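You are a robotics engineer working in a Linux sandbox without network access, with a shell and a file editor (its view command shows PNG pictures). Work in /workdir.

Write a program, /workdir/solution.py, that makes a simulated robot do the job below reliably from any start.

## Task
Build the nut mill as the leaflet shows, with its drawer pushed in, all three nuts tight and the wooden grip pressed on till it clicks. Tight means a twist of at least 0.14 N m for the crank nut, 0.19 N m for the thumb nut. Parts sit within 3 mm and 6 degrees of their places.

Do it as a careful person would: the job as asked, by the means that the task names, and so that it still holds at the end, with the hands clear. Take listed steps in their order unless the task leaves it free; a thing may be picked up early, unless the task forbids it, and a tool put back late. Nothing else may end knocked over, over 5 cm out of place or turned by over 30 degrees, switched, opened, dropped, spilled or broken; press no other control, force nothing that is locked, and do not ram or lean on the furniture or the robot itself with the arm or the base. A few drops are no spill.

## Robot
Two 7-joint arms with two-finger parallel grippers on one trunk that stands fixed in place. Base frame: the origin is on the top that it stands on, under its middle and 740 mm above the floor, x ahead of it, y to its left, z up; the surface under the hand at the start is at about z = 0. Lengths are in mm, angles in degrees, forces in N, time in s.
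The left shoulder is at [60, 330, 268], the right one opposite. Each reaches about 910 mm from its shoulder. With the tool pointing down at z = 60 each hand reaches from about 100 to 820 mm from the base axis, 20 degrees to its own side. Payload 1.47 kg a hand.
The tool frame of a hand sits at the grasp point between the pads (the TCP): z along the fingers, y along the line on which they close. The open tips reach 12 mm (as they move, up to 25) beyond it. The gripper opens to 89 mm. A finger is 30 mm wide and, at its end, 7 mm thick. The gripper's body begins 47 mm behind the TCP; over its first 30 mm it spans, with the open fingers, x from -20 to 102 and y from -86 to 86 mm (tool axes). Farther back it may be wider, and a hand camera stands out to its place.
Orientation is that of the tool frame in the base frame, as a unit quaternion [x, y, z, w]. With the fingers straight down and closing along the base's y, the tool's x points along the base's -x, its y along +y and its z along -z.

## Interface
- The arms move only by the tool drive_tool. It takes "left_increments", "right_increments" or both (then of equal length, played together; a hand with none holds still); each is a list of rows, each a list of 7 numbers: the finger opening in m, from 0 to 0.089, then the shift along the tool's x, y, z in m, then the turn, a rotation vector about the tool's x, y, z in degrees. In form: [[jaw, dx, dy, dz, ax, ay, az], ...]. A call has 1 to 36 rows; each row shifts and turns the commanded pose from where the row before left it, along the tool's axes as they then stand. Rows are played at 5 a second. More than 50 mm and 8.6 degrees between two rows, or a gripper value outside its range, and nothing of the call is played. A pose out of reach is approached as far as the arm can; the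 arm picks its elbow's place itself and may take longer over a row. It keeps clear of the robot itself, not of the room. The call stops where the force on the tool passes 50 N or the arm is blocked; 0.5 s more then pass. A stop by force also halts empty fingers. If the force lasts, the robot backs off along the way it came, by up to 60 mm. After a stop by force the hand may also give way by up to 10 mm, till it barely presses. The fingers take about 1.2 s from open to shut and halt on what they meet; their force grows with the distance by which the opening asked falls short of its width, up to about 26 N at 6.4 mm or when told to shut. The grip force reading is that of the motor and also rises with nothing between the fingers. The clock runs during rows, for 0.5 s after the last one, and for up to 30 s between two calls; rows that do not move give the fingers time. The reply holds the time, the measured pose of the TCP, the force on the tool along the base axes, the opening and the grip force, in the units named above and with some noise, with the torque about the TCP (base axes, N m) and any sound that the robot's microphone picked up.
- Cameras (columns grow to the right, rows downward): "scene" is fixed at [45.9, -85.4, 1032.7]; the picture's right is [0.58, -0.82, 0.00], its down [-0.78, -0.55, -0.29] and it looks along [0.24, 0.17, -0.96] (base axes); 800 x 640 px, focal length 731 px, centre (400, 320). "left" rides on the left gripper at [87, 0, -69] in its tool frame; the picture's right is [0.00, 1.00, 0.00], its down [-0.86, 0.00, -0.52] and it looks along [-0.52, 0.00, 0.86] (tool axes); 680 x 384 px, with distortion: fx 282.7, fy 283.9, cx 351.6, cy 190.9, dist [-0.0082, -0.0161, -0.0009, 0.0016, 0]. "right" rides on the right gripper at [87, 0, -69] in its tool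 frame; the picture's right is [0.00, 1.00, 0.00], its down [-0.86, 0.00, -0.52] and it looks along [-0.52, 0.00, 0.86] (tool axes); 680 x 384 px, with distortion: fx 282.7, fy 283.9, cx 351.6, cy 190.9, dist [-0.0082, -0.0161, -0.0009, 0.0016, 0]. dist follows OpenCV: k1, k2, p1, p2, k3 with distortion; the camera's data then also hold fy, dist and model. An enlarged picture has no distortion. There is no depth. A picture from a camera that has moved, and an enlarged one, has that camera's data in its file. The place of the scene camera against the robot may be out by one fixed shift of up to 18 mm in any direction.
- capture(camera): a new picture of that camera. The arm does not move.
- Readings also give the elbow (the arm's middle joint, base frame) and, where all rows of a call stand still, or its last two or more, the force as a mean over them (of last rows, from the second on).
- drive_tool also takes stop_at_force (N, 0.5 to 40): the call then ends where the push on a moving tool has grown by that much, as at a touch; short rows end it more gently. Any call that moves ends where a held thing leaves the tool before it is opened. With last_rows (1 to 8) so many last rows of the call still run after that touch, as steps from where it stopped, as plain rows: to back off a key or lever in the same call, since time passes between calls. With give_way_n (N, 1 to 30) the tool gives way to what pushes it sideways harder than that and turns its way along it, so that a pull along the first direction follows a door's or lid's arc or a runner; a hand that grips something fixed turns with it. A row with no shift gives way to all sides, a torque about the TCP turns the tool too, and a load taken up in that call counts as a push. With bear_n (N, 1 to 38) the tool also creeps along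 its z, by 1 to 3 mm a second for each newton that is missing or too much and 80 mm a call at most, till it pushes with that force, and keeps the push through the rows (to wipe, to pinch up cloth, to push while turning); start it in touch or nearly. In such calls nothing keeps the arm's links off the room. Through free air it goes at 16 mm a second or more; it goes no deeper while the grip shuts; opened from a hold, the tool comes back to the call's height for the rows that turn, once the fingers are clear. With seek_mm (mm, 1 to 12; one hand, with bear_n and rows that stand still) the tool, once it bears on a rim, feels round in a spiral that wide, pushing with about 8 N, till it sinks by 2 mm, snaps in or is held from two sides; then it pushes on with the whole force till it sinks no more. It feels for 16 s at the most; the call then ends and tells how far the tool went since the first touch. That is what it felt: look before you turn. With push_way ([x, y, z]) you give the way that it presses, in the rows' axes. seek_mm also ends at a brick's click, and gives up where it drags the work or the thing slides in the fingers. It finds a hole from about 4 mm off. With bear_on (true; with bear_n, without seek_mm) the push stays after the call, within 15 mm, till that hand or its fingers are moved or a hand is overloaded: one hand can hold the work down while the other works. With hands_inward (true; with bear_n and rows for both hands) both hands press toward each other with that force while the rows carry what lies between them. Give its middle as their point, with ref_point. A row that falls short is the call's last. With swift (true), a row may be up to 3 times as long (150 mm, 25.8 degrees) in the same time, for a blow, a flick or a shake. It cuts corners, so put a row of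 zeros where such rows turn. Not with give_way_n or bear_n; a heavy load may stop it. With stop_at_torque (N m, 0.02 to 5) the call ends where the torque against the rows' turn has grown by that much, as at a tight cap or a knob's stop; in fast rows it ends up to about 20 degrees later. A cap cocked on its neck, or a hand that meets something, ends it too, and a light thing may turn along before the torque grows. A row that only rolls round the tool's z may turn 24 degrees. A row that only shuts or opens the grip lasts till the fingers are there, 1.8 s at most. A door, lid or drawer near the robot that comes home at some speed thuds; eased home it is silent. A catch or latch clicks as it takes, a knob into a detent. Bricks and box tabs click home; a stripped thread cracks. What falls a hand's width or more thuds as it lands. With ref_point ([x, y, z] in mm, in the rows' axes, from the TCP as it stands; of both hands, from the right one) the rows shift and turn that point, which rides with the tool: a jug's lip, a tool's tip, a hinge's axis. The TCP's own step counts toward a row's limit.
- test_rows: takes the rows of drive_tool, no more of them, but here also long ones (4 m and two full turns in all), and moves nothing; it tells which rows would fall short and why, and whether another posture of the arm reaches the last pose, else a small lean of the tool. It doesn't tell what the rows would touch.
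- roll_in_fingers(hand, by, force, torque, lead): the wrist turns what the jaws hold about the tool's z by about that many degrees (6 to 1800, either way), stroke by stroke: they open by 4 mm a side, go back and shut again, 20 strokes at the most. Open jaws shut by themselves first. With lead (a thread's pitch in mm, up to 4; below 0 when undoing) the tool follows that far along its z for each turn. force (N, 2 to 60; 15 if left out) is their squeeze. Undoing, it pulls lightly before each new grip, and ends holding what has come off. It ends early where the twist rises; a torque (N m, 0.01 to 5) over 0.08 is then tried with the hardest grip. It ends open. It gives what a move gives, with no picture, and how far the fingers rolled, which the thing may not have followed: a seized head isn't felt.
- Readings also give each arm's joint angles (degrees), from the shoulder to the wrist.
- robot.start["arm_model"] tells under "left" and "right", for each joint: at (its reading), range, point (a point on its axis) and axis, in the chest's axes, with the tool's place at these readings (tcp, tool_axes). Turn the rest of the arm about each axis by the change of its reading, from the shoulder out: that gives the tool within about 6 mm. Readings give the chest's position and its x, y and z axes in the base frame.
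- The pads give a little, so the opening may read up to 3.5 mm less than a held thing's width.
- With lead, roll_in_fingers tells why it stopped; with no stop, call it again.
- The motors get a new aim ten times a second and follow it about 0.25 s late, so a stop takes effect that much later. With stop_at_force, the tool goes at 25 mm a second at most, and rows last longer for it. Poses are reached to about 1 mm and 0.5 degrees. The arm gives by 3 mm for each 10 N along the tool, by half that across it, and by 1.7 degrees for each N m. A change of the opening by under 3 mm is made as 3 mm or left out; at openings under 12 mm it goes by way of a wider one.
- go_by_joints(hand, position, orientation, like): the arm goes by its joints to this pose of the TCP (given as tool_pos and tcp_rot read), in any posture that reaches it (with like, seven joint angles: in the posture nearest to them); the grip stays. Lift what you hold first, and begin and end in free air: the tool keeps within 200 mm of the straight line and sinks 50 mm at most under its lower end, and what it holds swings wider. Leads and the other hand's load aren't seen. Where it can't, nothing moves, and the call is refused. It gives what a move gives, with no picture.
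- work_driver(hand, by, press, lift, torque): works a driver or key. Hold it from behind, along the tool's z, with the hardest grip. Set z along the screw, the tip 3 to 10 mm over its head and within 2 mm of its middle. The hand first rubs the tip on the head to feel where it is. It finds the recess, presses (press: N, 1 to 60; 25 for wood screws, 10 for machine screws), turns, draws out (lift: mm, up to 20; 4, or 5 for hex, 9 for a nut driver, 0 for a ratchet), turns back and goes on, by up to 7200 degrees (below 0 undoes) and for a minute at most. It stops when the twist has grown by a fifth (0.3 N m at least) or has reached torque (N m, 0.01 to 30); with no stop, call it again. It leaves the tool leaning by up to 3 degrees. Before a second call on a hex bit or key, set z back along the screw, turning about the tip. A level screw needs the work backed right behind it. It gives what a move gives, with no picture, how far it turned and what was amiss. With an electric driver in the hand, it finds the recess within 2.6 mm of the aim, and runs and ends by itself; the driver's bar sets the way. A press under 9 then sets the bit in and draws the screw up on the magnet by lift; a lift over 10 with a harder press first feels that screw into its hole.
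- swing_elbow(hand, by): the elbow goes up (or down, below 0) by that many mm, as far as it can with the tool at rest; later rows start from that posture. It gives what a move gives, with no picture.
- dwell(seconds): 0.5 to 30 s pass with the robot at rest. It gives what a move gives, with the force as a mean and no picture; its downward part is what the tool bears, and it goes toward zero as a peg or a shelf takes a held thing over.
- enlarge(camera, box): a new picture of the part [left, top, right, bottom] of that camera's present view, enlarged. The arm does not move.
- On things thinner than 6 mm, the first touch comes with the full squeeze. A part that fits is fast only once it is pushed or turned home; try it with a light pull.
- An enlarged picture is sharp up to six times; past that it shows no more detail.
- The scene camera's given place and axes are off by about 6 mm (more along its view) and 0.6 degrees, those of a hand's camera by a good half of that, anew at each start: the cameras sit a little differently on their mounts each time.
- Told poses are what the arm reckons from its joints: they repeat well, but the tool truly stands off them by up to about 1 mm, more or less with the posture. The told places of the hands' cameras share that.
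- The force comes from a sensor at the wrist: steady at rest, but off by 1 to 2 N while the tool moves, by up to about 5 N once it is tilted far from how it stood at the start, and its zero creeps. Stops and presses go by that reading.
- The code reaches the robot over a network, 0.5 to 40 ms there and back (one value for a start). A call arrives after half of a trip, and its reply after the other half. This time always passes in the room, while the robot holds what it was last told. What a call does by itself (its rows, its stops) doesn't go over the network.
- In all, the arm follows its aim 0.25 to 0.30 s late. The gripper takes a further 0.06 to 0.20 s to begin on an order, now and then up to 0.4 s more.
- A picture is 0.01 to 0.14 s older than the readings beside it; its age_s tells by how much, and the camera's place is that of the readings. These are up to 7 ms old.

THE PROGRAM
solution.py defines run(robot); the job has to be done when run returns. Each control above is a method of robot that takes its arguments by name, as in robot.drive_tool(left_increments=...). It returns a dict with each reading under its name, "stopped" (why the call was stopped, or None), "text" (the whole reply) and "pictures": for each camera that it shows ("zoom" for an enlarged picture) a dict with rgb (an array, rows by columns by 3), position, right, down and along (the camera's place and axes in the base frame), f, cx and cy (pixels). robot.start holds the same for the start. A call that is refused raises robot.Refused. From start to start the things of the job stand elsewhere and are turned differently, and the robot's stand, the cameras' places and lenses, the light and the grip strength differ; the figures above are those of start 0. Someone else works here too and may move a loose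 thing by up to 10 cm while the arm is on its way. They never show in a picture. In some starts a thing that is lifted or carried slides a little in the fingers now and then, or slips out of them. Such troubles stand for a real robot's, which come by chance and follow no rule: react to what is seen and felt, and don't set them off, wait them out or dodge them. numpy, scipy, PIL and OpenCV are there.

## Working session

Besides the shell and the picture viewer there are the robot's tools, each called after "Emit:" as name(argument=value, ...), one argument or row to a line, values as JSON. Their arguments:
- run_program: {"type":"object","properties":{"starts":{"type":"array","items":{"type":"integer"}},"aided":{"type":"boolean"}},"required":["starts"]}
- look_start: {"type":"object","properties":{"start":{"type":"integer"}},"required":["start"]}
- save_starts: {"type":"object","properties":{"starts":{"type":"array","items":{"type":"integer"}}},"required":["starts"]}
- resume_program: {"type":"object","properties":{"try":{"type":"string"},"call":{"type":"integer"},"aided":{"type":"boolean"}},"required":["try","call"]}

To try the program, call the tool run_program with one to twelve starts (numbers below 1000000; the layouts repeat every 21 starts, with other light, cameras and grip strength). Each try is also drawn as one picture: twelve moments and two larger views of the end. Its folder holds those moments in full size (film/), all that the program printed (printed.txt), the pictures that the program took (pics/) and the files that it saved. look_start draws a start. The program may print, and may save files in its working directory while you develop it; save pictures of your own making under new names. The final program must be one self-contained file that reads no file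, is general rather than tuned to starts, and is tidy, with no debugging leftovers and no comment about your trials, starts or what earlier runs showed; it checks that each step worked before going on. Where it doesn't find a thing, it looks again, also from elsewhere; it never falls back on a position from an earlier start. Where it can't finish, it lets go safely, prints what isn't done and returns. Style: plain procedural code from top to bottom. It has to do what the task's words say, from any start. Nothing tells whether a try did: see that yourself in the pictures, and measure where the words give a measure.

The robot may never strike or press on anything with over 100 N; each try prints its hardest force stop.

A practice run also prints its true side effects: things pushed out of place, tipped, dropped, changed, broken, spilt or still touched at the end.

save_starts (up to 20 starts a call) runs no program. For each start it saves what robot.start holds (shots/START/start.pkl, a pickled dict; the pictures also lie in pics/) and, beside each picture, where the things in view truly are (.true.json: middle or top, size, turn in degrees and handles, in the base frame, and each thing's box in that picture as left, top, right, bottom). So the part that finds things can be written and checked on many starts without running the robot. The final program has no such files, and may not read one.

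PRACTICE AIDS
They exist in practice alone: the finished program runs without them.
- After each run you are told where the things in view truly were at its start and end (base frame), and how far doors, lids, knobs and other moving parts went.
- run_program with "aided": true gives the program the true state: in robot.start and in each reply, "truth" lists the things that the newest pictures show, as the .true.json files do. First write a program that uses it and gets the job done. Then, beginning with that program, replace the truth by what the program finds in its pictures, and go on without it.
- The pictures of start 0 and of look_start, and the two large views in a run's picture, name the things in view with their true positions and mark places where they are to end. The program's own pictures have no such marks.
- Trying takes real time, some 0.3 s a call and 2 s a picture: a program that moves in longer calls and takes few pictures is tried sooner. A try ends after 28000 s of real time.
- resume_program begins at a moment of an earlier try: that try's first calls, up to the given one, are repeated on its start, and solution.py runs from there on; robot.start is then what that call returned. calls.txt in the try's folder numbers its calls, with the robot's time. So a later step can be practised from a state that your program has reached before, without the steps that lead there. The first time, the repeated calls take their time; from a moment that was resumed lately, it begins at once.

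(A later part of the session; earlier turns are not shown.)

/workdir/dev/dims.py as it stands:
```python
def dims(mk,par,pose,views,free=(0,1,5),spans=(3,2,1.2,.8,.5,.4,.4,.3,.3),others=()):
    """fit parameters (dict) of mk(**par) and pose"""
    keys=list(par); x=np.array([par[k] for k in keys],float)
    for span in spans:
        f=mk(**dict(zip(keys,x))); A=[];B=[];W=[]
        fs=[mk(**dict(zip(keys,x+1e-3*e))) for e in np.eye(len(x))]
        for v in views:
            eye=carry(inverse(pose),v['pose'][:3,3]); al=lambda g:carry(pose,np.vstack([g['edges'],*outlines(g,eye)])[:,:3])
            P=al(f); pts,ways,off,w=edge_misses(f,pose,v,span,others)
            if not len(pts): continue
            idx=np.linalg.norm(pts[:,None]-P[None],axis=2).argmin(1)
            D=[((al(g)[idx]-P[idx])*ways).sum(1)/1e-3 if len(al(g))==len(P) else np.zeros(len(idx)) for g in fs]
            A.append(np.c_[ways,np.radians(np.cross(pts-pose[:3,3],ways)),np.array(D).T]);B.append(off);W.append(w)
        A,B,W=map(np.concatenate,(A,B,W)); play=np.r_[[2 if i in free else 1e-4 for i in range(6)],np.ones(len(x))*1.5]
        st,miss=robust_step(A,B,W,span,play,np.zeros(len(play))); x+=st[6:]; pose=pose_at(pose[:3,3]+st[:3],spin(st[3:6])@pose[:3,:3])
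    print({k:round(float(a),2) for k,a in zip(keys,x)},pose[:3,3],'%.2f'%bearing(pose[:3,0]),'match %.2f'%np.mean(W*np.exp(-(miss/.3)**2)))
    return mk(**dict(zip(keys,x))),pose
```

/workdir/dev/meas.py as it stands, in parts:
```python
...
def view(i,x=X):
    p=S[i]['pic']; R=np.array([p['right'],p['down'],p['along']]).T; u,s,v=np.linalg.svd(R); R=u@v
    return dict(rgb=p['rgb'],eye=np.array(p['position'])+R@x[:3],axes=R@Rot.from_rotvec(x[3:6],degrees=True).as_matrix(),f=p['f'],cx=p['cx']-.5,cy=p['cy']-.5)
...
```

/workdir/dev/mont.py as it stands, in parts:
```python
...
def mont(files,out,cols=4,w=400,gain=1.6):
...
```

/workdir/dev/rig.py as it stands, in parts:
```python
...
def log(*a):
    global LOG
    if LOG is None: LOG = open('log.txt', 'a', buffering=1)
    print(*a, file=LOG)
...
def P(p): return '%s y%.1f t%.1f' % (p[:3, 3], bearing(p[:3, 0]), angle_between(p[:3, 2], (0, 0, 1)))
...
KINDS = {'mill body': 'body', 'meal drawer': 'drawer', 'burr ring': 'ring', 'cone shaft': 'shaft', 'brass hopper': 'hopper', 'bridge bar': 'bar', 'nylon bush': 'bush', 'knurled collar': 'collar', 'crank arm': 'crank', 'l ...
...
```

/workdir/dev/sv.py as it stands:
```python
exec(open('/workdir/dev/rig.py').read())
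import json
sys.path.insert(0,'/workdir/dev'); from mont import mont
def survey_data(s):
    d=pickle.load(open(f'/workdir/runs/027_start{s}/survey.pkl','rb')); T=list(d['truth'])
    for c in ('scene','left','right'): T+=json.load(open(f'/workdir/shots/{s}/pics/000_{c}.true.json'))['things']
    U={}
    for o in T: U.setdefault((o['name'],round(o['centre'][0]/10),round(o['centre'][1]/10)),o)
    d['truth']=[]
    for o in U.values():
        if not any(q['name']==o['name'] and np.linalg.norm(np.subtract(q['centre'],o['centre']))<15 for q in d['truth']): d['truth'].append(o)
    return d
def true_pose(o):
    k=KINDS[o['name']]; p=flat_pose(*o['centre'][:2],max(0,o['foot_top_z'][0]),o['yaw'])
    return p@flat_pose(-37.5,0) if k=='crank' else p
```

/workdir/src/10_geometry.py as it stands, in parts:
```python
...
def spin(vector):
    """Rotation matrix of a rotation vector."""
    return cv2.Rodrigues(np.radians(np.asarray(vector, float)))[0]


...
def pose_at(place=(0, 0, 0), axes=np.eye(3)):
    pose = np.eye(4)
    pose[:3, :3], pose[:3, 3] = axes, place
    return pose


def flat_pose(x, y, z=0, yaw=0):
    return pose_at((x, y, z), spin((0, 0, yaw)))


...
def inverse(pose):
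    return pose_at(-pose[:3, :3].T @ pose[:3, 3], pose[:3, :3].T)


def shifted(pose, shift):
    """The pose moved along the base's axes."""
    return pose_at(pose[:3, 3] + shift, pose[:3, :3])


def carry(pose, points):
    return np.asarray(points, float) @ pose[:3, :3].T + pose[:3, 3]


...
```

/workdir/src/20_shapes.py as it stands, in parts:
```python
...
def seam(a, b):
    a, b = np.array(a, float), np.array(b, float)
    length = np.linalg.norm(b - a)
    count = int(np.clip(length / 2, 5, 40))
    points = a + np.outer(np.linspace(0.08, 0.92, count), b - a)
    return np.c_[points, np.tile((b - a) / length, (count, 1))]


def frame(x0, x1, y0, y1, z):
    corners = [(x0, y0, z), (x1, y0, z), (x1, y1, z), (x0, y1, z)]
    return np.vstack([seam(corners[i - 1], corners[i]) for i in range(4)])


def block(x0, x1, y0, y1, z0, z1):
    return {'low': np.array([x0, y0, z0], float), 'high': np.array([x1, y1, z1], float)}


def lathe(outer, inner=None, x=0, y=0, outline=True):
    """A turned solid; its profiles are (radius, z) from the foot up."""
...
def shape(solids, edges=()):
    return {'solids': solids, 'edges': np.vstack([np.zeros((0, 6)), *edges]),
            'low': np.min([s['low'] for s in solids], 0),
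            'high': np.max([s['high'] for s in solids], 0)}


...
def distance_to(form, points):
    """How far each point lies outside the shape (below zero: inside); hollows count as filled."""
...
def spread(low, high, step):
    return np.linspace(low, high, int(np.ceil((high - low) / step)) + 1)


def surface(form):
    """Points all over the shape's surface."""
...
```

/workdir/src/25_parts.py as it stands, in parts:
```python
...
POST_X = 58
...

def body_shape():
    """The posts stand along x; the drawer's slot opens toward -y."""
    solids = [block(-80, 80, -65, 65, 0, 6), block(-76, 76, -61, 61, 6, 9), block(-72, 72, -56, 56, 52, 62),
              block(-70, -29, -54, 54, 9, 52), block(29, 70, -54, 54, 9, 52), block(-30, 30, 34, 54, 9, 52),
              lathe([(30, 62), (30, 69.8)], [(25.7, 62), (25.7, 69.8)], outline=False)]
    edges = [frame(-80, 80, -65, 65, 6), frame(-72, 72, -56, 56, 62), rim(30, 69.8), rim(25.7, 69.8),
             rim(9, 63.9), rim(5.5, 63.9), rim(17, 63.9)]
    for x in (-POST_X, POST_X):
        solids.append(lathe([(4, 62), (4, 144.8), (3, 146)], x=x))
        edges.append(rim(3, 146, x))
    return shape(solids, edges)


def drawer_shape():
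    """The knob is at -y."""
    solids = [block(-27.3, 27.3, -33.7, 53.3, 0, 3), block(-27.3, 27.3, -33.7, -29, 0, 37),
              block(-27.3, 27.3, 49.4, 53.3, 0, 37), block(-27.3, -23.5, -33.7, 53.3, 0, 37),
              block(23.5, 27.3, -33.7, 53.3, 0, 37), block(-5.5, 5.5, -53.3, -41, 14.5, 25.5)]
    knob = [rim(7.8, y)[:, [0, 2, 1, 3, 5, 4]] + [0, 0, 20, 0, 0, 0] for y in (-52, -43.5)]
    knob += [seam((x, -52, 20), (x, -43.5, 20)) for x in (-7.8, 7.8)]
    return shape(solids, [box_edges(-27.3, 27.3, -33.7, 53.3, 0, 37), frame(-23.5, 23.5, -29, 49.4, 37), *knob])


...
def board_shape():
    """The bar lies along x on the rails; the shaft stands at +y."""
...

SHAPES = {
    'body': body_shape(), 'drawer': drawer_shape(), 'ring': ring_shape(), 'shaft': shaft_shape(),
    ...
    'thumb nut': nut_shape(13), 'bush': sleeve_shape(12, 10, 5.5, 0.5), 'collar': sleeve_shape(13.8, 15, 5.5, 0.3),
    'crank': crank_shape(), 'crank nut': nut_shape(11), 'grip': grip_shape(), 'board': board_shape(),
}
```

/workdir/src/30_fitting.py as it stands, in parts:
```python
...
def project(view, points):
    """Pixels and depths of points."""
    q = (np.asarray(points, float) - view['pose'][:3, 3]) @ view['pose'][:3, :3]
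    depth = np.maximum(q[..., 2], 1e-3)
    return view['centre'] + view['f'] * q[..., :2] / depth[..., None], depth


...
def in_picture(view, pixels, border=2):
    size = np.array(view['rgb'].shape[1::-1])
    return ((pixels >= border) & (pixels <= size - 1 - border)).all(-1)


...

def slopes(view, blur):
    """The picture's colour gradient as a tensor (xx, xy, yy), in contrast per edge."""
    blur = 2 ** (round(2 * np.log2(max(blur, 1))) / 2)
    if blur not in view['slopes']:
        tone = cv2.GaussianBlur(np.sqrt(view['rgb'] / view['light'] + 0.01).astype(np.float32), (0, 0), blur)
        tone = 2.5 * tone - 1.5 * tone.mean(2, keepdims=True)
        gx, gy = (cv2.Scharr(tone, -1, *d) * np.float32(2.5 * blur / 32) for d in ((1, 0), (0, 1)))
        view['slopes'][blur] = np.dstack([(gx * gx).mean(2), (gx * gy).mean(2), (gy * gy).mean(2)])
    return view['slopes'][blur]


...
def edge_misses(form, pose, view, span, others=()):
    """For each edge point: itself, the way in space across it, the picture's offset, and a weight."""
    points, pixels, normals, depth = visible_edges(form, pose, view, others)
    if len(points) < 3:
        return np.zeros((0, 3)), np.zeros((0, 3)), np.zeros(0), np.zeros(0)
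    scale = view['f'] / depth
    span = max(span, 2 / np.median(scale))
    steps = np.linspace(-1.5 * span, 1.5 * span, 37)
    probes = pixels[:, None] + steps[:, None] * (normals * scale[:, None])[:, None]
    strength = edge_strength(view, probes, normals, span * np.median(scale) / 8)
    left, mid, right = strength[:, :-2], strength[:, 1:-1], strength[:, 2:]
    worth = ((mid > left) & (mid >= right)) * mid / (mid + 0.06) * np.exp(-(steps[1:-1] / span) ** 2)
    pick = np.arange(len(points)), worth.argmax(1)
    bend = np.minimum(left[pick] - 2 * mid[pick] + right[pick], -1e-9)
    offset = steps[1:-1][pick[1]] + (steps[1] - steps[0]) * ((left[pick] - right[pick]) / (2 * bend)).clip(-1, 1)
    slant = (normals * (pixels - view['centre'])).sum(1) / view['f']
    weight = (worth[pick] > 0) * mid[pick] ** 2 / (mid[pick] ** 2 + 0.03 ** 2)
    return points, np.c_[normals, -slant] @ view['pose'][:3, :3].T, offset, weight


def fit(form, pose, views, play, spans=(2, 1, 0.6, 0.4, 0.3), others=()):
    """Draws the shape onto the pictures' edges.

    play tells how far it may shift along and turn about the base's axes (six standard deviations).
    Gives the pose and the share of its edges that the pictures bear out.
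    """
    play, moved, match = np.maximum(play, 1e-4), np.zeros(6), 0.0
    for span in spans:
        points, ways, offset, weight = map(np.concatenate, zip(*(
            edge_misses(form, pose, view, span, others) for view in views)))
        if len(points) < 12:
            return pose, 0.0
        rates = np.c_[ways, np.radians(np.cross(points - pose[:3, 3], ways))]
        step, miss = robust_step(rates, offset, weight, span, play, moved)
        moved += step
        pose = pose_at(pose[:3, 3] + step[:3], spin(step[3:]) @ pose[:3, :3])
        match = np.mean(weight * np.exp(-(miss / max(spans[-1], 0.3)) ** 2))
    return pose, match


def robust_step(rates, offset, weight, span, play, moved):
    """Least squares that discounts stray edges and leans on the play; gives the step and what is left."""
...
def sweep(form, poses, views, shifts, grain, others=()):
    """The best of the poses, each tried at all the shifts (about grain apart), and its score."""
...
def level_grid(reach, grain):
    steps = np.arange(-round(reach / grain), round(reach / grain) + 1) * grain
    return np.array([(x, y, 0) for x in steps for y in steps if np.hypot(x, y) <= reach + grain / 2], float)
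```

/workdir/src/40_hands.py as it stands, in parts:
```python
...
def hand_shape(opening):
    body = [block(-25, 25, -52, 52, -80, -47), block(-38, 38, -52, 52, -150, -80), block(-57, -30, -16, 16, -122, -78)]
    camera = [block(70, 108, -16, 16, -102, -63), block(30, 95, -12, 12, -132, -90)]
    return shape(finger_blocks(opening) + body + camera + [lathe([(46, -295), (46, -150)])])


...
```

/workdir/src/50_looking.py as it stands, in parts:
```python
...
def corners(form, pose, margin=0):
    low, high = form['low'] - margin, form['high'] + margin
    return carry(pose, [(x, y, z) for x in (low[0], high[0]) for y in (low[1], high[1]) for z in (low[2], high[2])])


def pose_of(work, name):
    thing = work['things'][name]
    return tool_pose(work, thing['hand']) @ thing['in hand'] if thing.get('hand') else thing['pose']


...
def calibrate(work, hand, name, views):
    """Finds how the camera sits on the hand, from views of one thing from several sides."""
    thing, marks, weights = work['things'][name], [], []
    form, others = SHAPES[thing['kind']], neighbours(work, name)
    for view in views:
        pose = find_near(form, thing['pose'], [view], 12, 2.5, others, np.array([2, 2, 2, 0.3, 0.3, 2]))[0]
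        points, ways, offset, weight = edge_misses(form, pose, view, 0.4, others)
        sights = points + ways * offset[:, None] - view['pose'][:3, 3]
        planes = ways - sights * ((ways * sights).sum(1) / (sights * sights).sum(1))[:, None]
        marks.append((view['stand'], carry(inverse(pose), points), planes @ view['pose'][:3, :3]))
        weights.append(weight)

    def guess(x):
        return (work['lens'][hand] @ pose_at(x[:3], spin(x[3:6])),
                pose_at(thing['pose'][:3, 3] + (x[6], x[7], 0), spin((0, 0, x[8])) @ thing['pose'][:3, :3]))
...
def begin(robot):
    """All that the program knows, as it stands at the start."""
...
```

```bash
cd /workdir; python - <<'E'
s=open('src/25_parts.py').read()
a=s.index('def body_shape'); b=s.index('def drawer_shape')
s=s[:a]+'''def body_shape():
    """The posts stand along x; the drawer's slot opens toward -y."""
    solids = [block(-80, 80, -65.2, 65.2, 0, 6), block(-76, 76, -61, 61, 6, 9), block(-71.8, 71.8, -56.8, 56.8, 52, 63),
              block(-70, -29, -54, 54, 9, 52), block(29, 70, -54, 54, 9, 52), block(-30, 30, 34, 54, 9, 52),
              lathe([(30, 63), (30, 69.6)], [(25.7, 63), (25.7, 69.6)], outline=False)]
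    edges = [frame(-80, 80, -65.2, 65.2, 6), frame(-71.8, 71.8, -56.8, 56.8, 63), rim(30, 69.6), rim(25.7, 69.6),
             rim(9.3, 63.5), rim(5.3, 63.5), rim(16.7, 63.5)]
    for x in (-POST_X, POST_X):
        solids.append(lathe([(4, 63), (4, 144.6), (3, 145.8)], x=x))
        edges.append(rim(3, 145.8, x))
    return shape(solids, edges)


'''+s[b:]
s=s.replace('''SHAPES = {''','''def leaflet_shape():
    """A tent with its ridge along y and its print toward -x."""
    steps = [block(z / 3 - 90, 90 - z / 3, -209, 209, 0, z) for z in range(20, 270, 40)]
    foot, ridge = np.array([(-91, -210, 0), (-91, 210, 0)]), np.array([(0, -210, 270), (0, 210, 270)])
    form = shape(steps, [seam(*foot), seam(foot[0], ridge[0]), seam(foot[1], ridge[1])])
    form['surface'] = np.array([(x, y, 270 - abs(x) * 270 / 91) for x in spread(-91, 91, 2.6) for y in spread(-210, 210, 8)])
    return form


SHAPES = {''').replace("'board': board_shape(),\n","'board': board_shape(),\n    'leaflet': leaflet_shape(), 'arm base': shape([lathe([(65, 0), (65, 10), (48, 12), (48, 150), (62, 200), (62, 300)])]),\n")
open('src/25_parts.py','w').write(s)
s=open('src/30_fitting.py').read()
s=s.replace('''    """For each edge point: itself, the way in space across it, the picture's offset, and a weight."""''','''    """For each edge point: itself, the way in space across it, the picture's offset, a weight, a pixel's size."""''')
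s=s.replace("return np.zeros((0, 3)), np.zeros((0, 3)), np.zeros(0), np.zeros(0)","return np.zeros((0, 3)), np.zeros((0, 3)), *np.zeros((3, 0))")
s=s.replace("@ view['pose'][:3, :3].T, offset, weight\n","@ view['pose'][:3, :3].T, offset, weight, 1 / scale\n")
s=s.replace("points, ways, offset, weight = map(","points, ways, offset, weight, pixel = map(")
s=s.replace("step, miss = robust_step(rates, offset, weight, span, play, moved)","step, miss = robust_step(rates, offset, weight, max(span, np.median(pixel)), play, moved)")
s=s.replace("np.exp(-(miss / max(spans[-1], 0.3)) ** 2))","np.exp(-(miss / np.hypot(0.3, 0.7 * pixel)) ** 2))")
s=s.replace('''def slopes(view, blur):''','''def cropped(view, points):
    """The part of the view that holds the points."""
    pixels, size = project(view, points)[0], np.array(view['rgb'].shape[1::-1])
    (x0, y0), (x1, y1) = (pixels.min(0) - 12).clip(0, size - 9).astype(int), (pixels.max(0) + 12).clip(9, size).astype(int)
    return dict(view, rgb=view['rgb'][y0:y1, x0:x1], centre=view['centre'] - (x0, y0), slopes={}, colours=None)


def slopes(view, blur):''')
open('src/30_fitting.py','w').write(s)
s=open('src/50_looking.py').read()
s=s.replace("points, ways, offset, weight = edge_misses","points, ways, offset, weight, _ = edge_misses")
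open('src/50_looking.py','w').write(s)
s=open('dev/dims.py').read().replace("pts,ways,off,w=","pts,ways,off,w,_="); open('dev/dims.py','w').write(s)
E
cat > src/35_colours.py <<'E'
# ---------------------------------------------------------------------------------------------
# Colours
# ---------------------------------------------------------------------------------------------

TABLE, PALE, GREEN, RED, WOOD, BRASS, DARK = range(7)
TABLE_RGB = np.array([0.65, 0.82, 0.97])
# Red and blue over green, as logarithms, for all colours but the last.
HUES = np.array([(-0.22, 0.16), (0, 0), (-0.4, -0.17), (0.8, -0.05), (0.3, -0.35), (0.15, -0.8)], np.float32)
COLOUR_OF = {'body': GREEN, 'drawer': WOOD, 'ring': DARK, 'shaft': DARK, 'hopper': BRASS, 'spacer': DARK,
             'bar': GREEN, 'thumb nut': BRASS, 'bush': PALE, 'collar': PALE, 'crank': RED, 'crank nut': DARK,
             'grip': WOOD, 'board': WOOD, 'leaflet': PALE}


def light_in(rgb):
    """What white looks like in a picture, told from the blue table in it."""
    tones = np.log(cv2.blur(rgb, (5, 5))[::4, ::4].reshape(-1, 3) + 1.0)
    tones = tones[tones[:, 1] > 3.4]
    hues = tones - tones[:, 1:2]
    table = hues[:, 2] > np.percentile(hues[:, 2], 88)
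    for _ in range(4):
        table = np.linalg.norm(hues - np.median(hues[table], 0), axis=1) < 0.08
    return (np.exp(np.median(tones[table], 0)) / TABLE_RGB).astype(np.float32)


def colours(view):
    """The colour of each pixel."""
    if view.get('colours') is None:
        red, green, blue = np.moveaxis(np.log(cv2.GaussianBlur(view['rgb'] / view['light'], (0, 0), 0.7) + 0.03), -1, 0)
        nearest = np.argmin([(red - green - u) ** 2 + (blue - green - v) ** 2 for u, v in HUES], 0)
        dark = (green < -0.85) & (nearest <= PALE) | (green < -2.3)
        view['colours'] = np.where(dark, DARK, nearest).astype(np.uint8)
    return view['colours']


def silhouette(view, things, margin=0):
    """The pixels that the (shape, pose) pairs cover, grown by a margin."""
    mask = np.zeros(view['rgb'].shape[:2], np.uint8)
    for form, pose in things:
        for solid in form['solids']:
            if 'outer' in solid:
                points = np.vstack([rim(r + margin, z + dz, *solid['axis'])[::3, :3]
                                    for r, z in solid['outer'] for dz in (-margin, margin)])
                points = carry(pose, points)
            else:
                points = corners(solid, pose, margin)
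            pixels, depth = project(view, points)
            if (depth > 5).sum() > 2:
                cv2.fillConvexPoly(mask, cv2.convexHull(pixels[depth > 5].round().astype(np.int32)), 1)
    return mask > 0


def pick_out(view, image, points, outside):
    """The image's pixels at the points; those that the view misses get the outside value."""
    pixels, depth = project(view, points)
    inside = in_picture(view, pixels, 0) & (depth > 20)
    columns, rows = np.moveaxis(np.where(inside[..., None], pixels + 0.5, 0).astype(int), -1, 0)
    return np.where(inside, image[rows, columns], outside)
E
cat > /tmp/t1.py <<'E'
exec(open('/workdir/dev/sv.py').read())
PAL=np.array([(160,110,60),(230,230,230),(0,160,0),(0,0,255),(40,100,170),(0,220,255),(0,0,0)],'u1')
ims=[]
for s,ids in ((7,(0,2,7)),(4,(0,6,7)),(9,(1,5,9))):
    d=survey_data(s); light={h:light_in(d['start']['pictures'][h]['rgb']) for h in HANDS}; print(s,light)
    for i in ids:
        v=d['views'][i]; v['light']=light[v['hand']]; im=PAL[colours(v)]
        im[silhouette(v,[(hand_shape(89),v['tool'])],0)]//=2
        ims.append(im)
mont(ims,'/workdir/dev/m.png',3,660,1)
E
python /tmp/t1.py
```

```text
7 {'left': array([115.38, 114.63, 106.19], dtype=float32), 'right': array([109.23, 110.98, 103.09], dtype=float32)}
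4 {'left': array([81.54, 81.71, 78.35], dtype=float32), 'right': array([95.38, 92.68, 87.63], dtype=float32)}
9 {'left': array([100.  , 104.88, 104.12], dtype=float32), 'right': array([106.15, 104.88, 101.03], dtype=float32)}
```

View /workdir/dev/m.png

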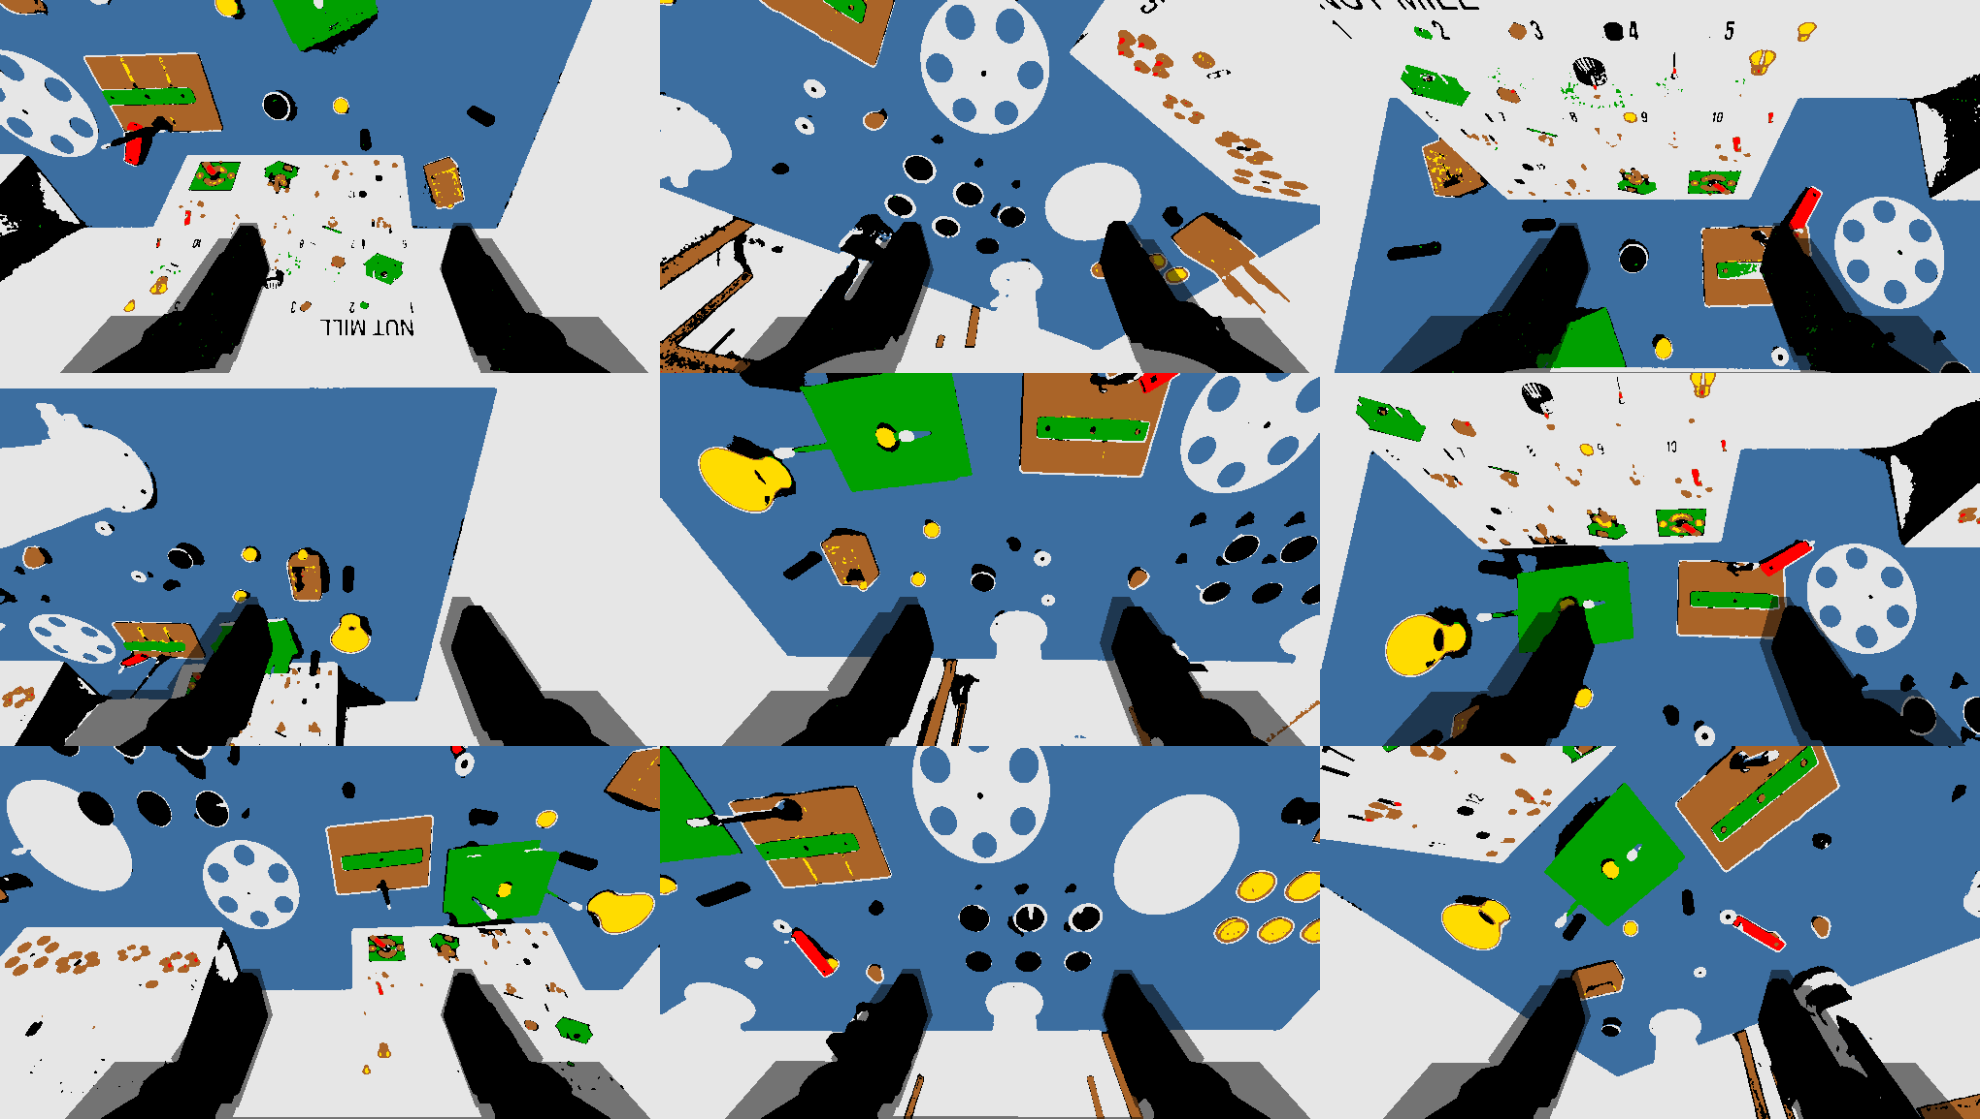

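```bash
cd /workdir; cat > src/55_finding.py <<'E'
# ---------------------------------------------------------------------------------------------
# Finding things in wide views
# ---------------------------------------------------------------------------------------------

CELL = 5
ROUND = ('ring', 'shaft', 'hopper', 'spacer', 'thumb nut', 'bush', 'collar', 'crank nut', 'grip')
TWO_FACED = ('spacer', 'bush', 'collar', 'bar')
LYING_TILT = {'grip': 82, 'hopper': 73, 'shaft': 96}


def middle_of(form, pose):
    return carry(pose, (form['low'] + form['high']) / 2)


def resting(form, axes, place=(0, 0, 0)):
    """The pose with those axes that has the shape's middle over the place and its underside level with it."""
    pose = pose_at(axes=axes)
    return shifted(pose, np.subtract(place, (*middle_of(form, pose)[:2], carry(pose, surface(form))[:, 2].min())))


def stances(kind, fallen):
    """Ways in which a part rests, as (rotation, whether turning it about the vertical shows)."""
    ways = [(np.eye(3), kind not in ROUND)]
    if kind == 'crank':
        ways += [(spin((0, tilt, 0)), True) for tilt in (-14, 12)]
    if kind == 'grip' or fallen and kind in ROUND:
        ways.append((spin((0, LYING_TILT.get(kind, 90), 0)), True))
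    if fallen and kind not in TWO_FACED + ('shaft',):
        ways.append((spin((0, 166 if kind == 'crank' else 180, 0)), kind not in ROUND))
    if fallen and kind not in ROUND:
        ways += [(spin(turn), True) for turn in ((90, 0, 0), (-90, 0, 0), (0, 90, 0), (0, -90, 0))[::1]]
    return ways


def placed(work, leave_out=()):
    return [(SHAPES[thing['kind']], pose_of(work, name)) for name, thing in work['things'].items() if name not in leave_out]


def table_grid(work, z):
    (x0, y0), (x1, y1) = work['table']
    return np.stack(np.meshgrid(np.arange(x0, x1, CELL), np.arange(y0, y1, CELL), [z], indexing='ij'), -1)[:, :, 0]


def unexplained(work, view):
    """Colours of the pixels that no known thing accounts for; the rest is -1."""
    return np.where(silhouette(view, view['screens'] + placed(work), 2), -1, colours(view).astype(np.int8))


def likely_places(work, kind, views, images, z, count):
    """Places on the level z that show the kind's colour in most views."""
    grid = table_grid(work, z)
    hits, seen = np.zeros((2, *grid.shape[:2]), np.float32)
    for view, image in zip(views, images):
        colour = pick_out(view, image, grid, -1)
        hits += colour == COLOUR_OF[kind]
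        seen += colour >= 0
    size = np.sort(SHAPES[kind]['high'][:2] - SHAPES[kind]['low'][:2]).mean() / CELL
    share = (hits / (seen + 0.5)) ** 2
    heat = cv2.GaussianBlur(share, (0, 0), 0.3 * size) - cv2.GaussianBlur(share, (0, 0), 0.8 * size)
    places, least = [], max(0.01, 0.15 * heat.max())
    while len(places) < count and heat.max() > least:
        row, column = np.unravel_index(heat.argmax(), heat.shape)
        places.append(grid[row, column])
        cv2.circle(heat, (int(column), int(row)), int(0.6 * size) + 1, 0, -1)
    return places


def best_views(views, images, points, count):
    """The views that show the points best, cut down to them."""
    worth = [np.mean(pick_out(view, image, points, -1) >= 0) ** 2 * view['f'] / project(view, points)[1].mean()
             for view, image in zip(views, images)]
    return [cropped(views[i], points) for i in np.argsort(worth)[::-1][:count] if worth[i] > 0.2 * max(worth)]


def colour_share(kind, pose, views, others=()):
    """How much of the part's outline is filled with its colour."""
    hits = total = 0
    for view in views:
        inside = silhouette(view, [(SHAPES[kind], pose)], -1) & ~silhouette(view, [*view['screens'], *others])
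        hits, total = hits + (colours(view)[inside] == COLOUR_OF[kind]).sum(), total + inside.sum()
    return hits / (total + 20)


def try_at(work, kind, place, views, fallen=False):
    """The pose near the place in which the part suits the views best, with its score."""
    form = SHAPES[kind]
    size = np.linalg.norm((form['high'] - form['low'])[:2])
    others = [(other, pose) for other, pose in placed(work) if distance_to(other, carry(inverse(pose), [place]))[0] < 100]
    offers = []
    for axes, turns in stances(kind, fallen):
        grain = max(1.5, size / 35)
        yaws = range(0, 180 if kind in ('body', *TWO_FACED) else 360, 8 if size > 80 else 15) if turns else [0]
        poses = [resting(form, spin((0, 0, yaw)) @ axes, place) for yaw in yaws]
        pose = sweep(form, poses, views[:2], level_grid(6 + size / 8, grain), grain, others)[0]
        play = np.array([3, 3, 3, 5, 5, 5]) if kind == 'crank' else 3 * LEVEL_PLAY * (1, 1, 1, 1, 1, turns)
        pose, match = fit(form, pose, views, play, (3 * grain, 2 * grain, 2, 1.2, 0.8), others)
        offers.append((match * min(1, 2 * colour_share(kind, pose, views, others)), pose))
    return max(offers, key=lambda offer: offer[0])


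def offers_for(work, kind, views, images, fallen=False, floor=0):
    """Scored poses in which the part may rest on the floor level."""
    form = SHAPES[kind]
    height = {'body': 55, 'board': 8, 'crank': 12, 'grip': 14, 'spacer': 30}.get(kind, 0.8 * form['high'][2])
    reach = np.linalg.norm(form['high'] - form['low']) * 0.5 + 8
    offers = []
    for place in likely_places(work, kind, views, images, floor + (12 if fallen else height), 2 if reach > 80 else 7):
        place = np.r_[place[:2], floor]
        box = np.array([(x, y, z) for x in (-reach, 0, reach) for y in (-reach, 0, reach) for z in (0, form['high'][2])])
        chosen = best_views(views, images, place + box, 4)
        if chosen:
            offers.append(try_at(work, kind, place, chosen, fallen))
    return offers


def find_table(work, views):
    """Widens the known top to all that the views show of it."""
    grid = np.stack(np.meshgrid(np.arange(-100, 1000, CELL), np.arange(-1000, 1200, CELL), [0], indexing='ij'), -1)[:, :, 0]
    blue = sum(pick_out(view, colours(view), grid, -1) == TABLE for view in views) > 0
    blue = cv2.morphologyEx(blue.astype(np.uint8), cv2.MORPH_OPEN, np.ones((7, 7)))
    count, labels, sizes, _ = cv2.connectedComponentsWithStats(blue)
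    points = grid[np.isin(labels, 1 + np.flatnonzero(sizes[1:, 4] > 400))][:, :2]
    work['table'] = np.array([points.min(0), points.max(0)])


def find_leaflets(work, views):
    form, (near, far) = SHAPES['leaflet'], work['table']
    shifts = np.array([(x, y, 0) for x in np.arange(far[0] - 150, far[0] - 60, 6) for y in np.arange(near[1], far[1], 6)])
    for number in (1, 2):
        scores = np.zeros(len(shifts))
        for view in views:
            inner = form['edges'][::4, :3] * (0.94, 0.95, 0.9) + (0, 0, 12)
            outer = form['edges'][::4, :3] * (1.1, 1.05, 1)
            a, b = (pick_out(view, colours(view), shifts[:, None] + points, -1) for points in (inner, outer))
            scores += ((a == PALE) & (b == TABLE)).sum(1) - (a == TABLE).sum(1)
        place = shifts[scores.argmax()]
        pose, match = fit(form, pose_at(place), views, 10 * LEVEL_PLAY, (12, 6, 3, 2))
        log('leaflet', P(pose), match, scores.max())
        if match > 0.25:
            work['things'][f'leaflet {number}'] = {'kind': 'leaflet', 'pose': pose, 'doubt': 3}
        shifts = shifts[np.abs(shifts[:, 1] - place[1]) > 400]
E
cat > /tmp/t2.py <<'E'
exec(open('/workdir/dev/sv.py').read())
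log=print
class R: pass
for s in map(int,sys.argv[1:]):
    t0=time.time(); d=survey_data(s); r=R(); r.start=d['start']; work=begin(r); views=d['views'][:10]
    for v in views: v['light']=light_in(d['start']['pictures'][v['hand']]['rgb']); v['screens']=[(hand_shape(89),v['tool'])]
    find_table(work,views[:2]); a=work['table']; find_table(work,views); print('== start',s,a.ravel(),work['table'].ravel())
    find_leaflets(work,views)
    for h in HANDS: work['things'][h+' base']=dict(kind='arm base',pose=flat_pose(*work['shoulder'][h][:2]),doubt=0)
    def err(k,p):
        c=middle_of(SHAPES[k],p); o=min(d['truth'],key=lambda o:np.linalg.norm((c-o['centre'])[:2])+(0 if KINDS.get(o['name'])==k else 10)); e=np.linalg.norm((c-o['centre'])[:2])
        return '%s%.1f'%('' if KINDS.get(o['name'])==k else o['name'][-6:]+'!',e) if e<15 else 'X'
    for group in (['body','board'],['hopper','drawer','crank','grip','thumb nut','ring','spacer','crank nut','bush','collar']):
        images=[unexplained(work,v) for v in views]
        for k in group:
            t=time.time(); of=sorted(offers_for(work,k,views,images),key=lambda o:-o[0])
            print('  %-9s %.1fs'%(k,time.time()-t),' '.join('%.2f(%s)'%(m,err(k,p)) for m,p in of[:5]),P(of[0][1]) if k in('crank','body','board') else '')
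            if k in('body','board'): work['things'][k]=dict(kind=k,pose=of[0][1],doubt=2)
E
OMP_NUM_THREADS=1 python /tmp/t2.py 0 7 9
```

```text
== start 0 [ 290 -705  750  515] [  -55 -1000   750   515]
leaflet [648.  56.   0.] y0.0 t0.0 0.0 94.0
leaflet [ 642. -670.    0.] y0.0 t0.0 0.0 31.0
  body      3.3s 0.00(X) 0.00(X) [365.51  17.31   0.  ] y0.0 t0.0
  board     2.6s 0.00(X) 0.00(X) [ 428.77 -158.74    0.  ] y0.0 t0.0
  hopper    0.3s 0.00(X) 0.00(X) 0.00(X) 0.00(X) 0.00(X) 
  drawer    7.2s 0.00(X) 0.00(X) 0.00(X) 0.00(X) 0.00(X) 
  crank     4.6s 0.00(X) 0.00(X) [ 115.52 -173.49    0.  ] y0.0 t0.0
  grip      2.4s 0.00(X) 0.00(X) 0.00(11.6) 0.00(X) 0.00(X) 
  thumb nut 0.3s 0.00(10.7) 0.00(X) 0.00(X) 0.00(X) 0.00(X) 
  ring      0.5s 0.00(X) 0.00(X) 0.00(hopper!14.8) 0.00(X) 0.00(X) 
  spacer    0.3s 0.00(r ring!8.2) 0.00(X) 0.00(9.9) 0.00(10.5) 0.00(X) 
  crank nut 0.3s 0.00(X) 0.00(spacer!7.6) 0.00(hopper!14.8) 0.00(X) 0.00(X) 
  bush      0.3s 0.00(X) 0.00(X) 0.00(8.7) 0.00(X) 0.00(X) 
  collar    0.3s 0.00(X) 0.00(X) 0.00(X) 0.00(X) 0.00(X) 
== start 7 [ 260 -625  695  865] [-100 -760  695  865]
leaflet [593. 416.   0.] y0.0 t0.0 0.0 81.0
leaflet [ 599. -322.    0.] y0.0 t0.0 0.0 75.0
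  body      2.1s 0.00(X) 0.00(X) [215.51 422.31   0.  ] y0.0 t0.0
  board     2.0s 0.00(X) 0.00(X) [ 363.77 -633.74    0.  ] y0.0 t0.0
  hopper    0.1s 0.00(X) 0.00(X) 0.00(X) 
  drawer    7.4s 0.00(X) 0.00(X) 0.00(X) 0.00(X) 0.00(X) 
  crank     5.4s 0.00(X) 0.00(X) 0.00(X) [425.52 101.51   0.  ] y0.0 t0.0
  grip      1.7s 0.00(X) 0.00(X) 0.00(X) 0.00(X) 0.00(X) 
  thumb nut 0.2s 0.00(X) 0.00(12.5) 0.00(X) 0.00(X) 0.00(X) 
  ring      0.5s 0.00(X) 0.00(X) 0.00(X) 0.00(spacer!13.9) 0.00(spacer!14.7) 
  spacer    0.3s 0.00(r ring!12.6) 0.00(11.4) 0.00(9.1) 0.00( shaft!6.5) 0.00(X) 
  crank nut 0.3s 0.00(spacer!11.5) 0.00(r ring!9.4) 0.00(spacer!10.7) 0.00( shaft!7.8) 0.00(X) 
  bush      0.2s 0.00(10.3) 0.00(X) 0.00(X) 0.00(X) 0.00(X) 
  collar    0.2s 0.00(X) 0.00(X) 0.00(X) 0.00(X) 0.00(X) 
== start 9 [ 245 -830  755  615] [  -60 -1000   755   625]
leaflet [647. 128.   0.] y0.0 t0.0 0.0 91.0
leaflet [ 641. -568.    0.] y0.0 t0.0 0.0 51.0
  body      2.6s 0.00(X) 0.00(X) [420.51 157.31   0.  ] y0.0 t0.0
  board     1.8s 0.00(X) 0.00(X) [363.77 -43.74   0.  ] y0.0 t0.0
  hopper    0.3s 0.00(X) 0.00(X) 0.00(X) 0.00(X) 0.00(X) 
  drawer    4.9s 0.00(X) 0.00(X) 0.00(X) 0.00(X) 0.00(X) 
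  crank     4.8s 0.00(mb nut!14.0) 0.00(X) 0.00(X) [145.52  46.51   0.  ] y0.0 t0.0
  grip      1.6s 0.00(X) 0.00(13.5) 0.00(X) 0.00(X) 0.00(X) 
  thumb nut 0.2s 0.00(X) 0.00(10.5) 0.00(X) 0.00(X) 0.00(X) 
  ring      0.4s 0.00(X) 0.00(X) 0.00(X) 0.00(X) 0.00(X) 
  spacer    0.3s 0.00(7.8) 0.00(X) 0.00(13.0) 0.00(X) 0.00(X) 
  crank nut 0.2s 0.00(spacer!13.5) 0.00(X) 0.00(spacer!9.5) 0.00(X) 0.00(X) 
  bush      0.2s 0.00(X) 0.00(12.9) 0.00(X) 0.00(X) 0.00(X) 
  collar    0.2s 0.00(n bush!8.3) 0.00(X) 0.00(X) 0.00(X) 0.00(X) 
```

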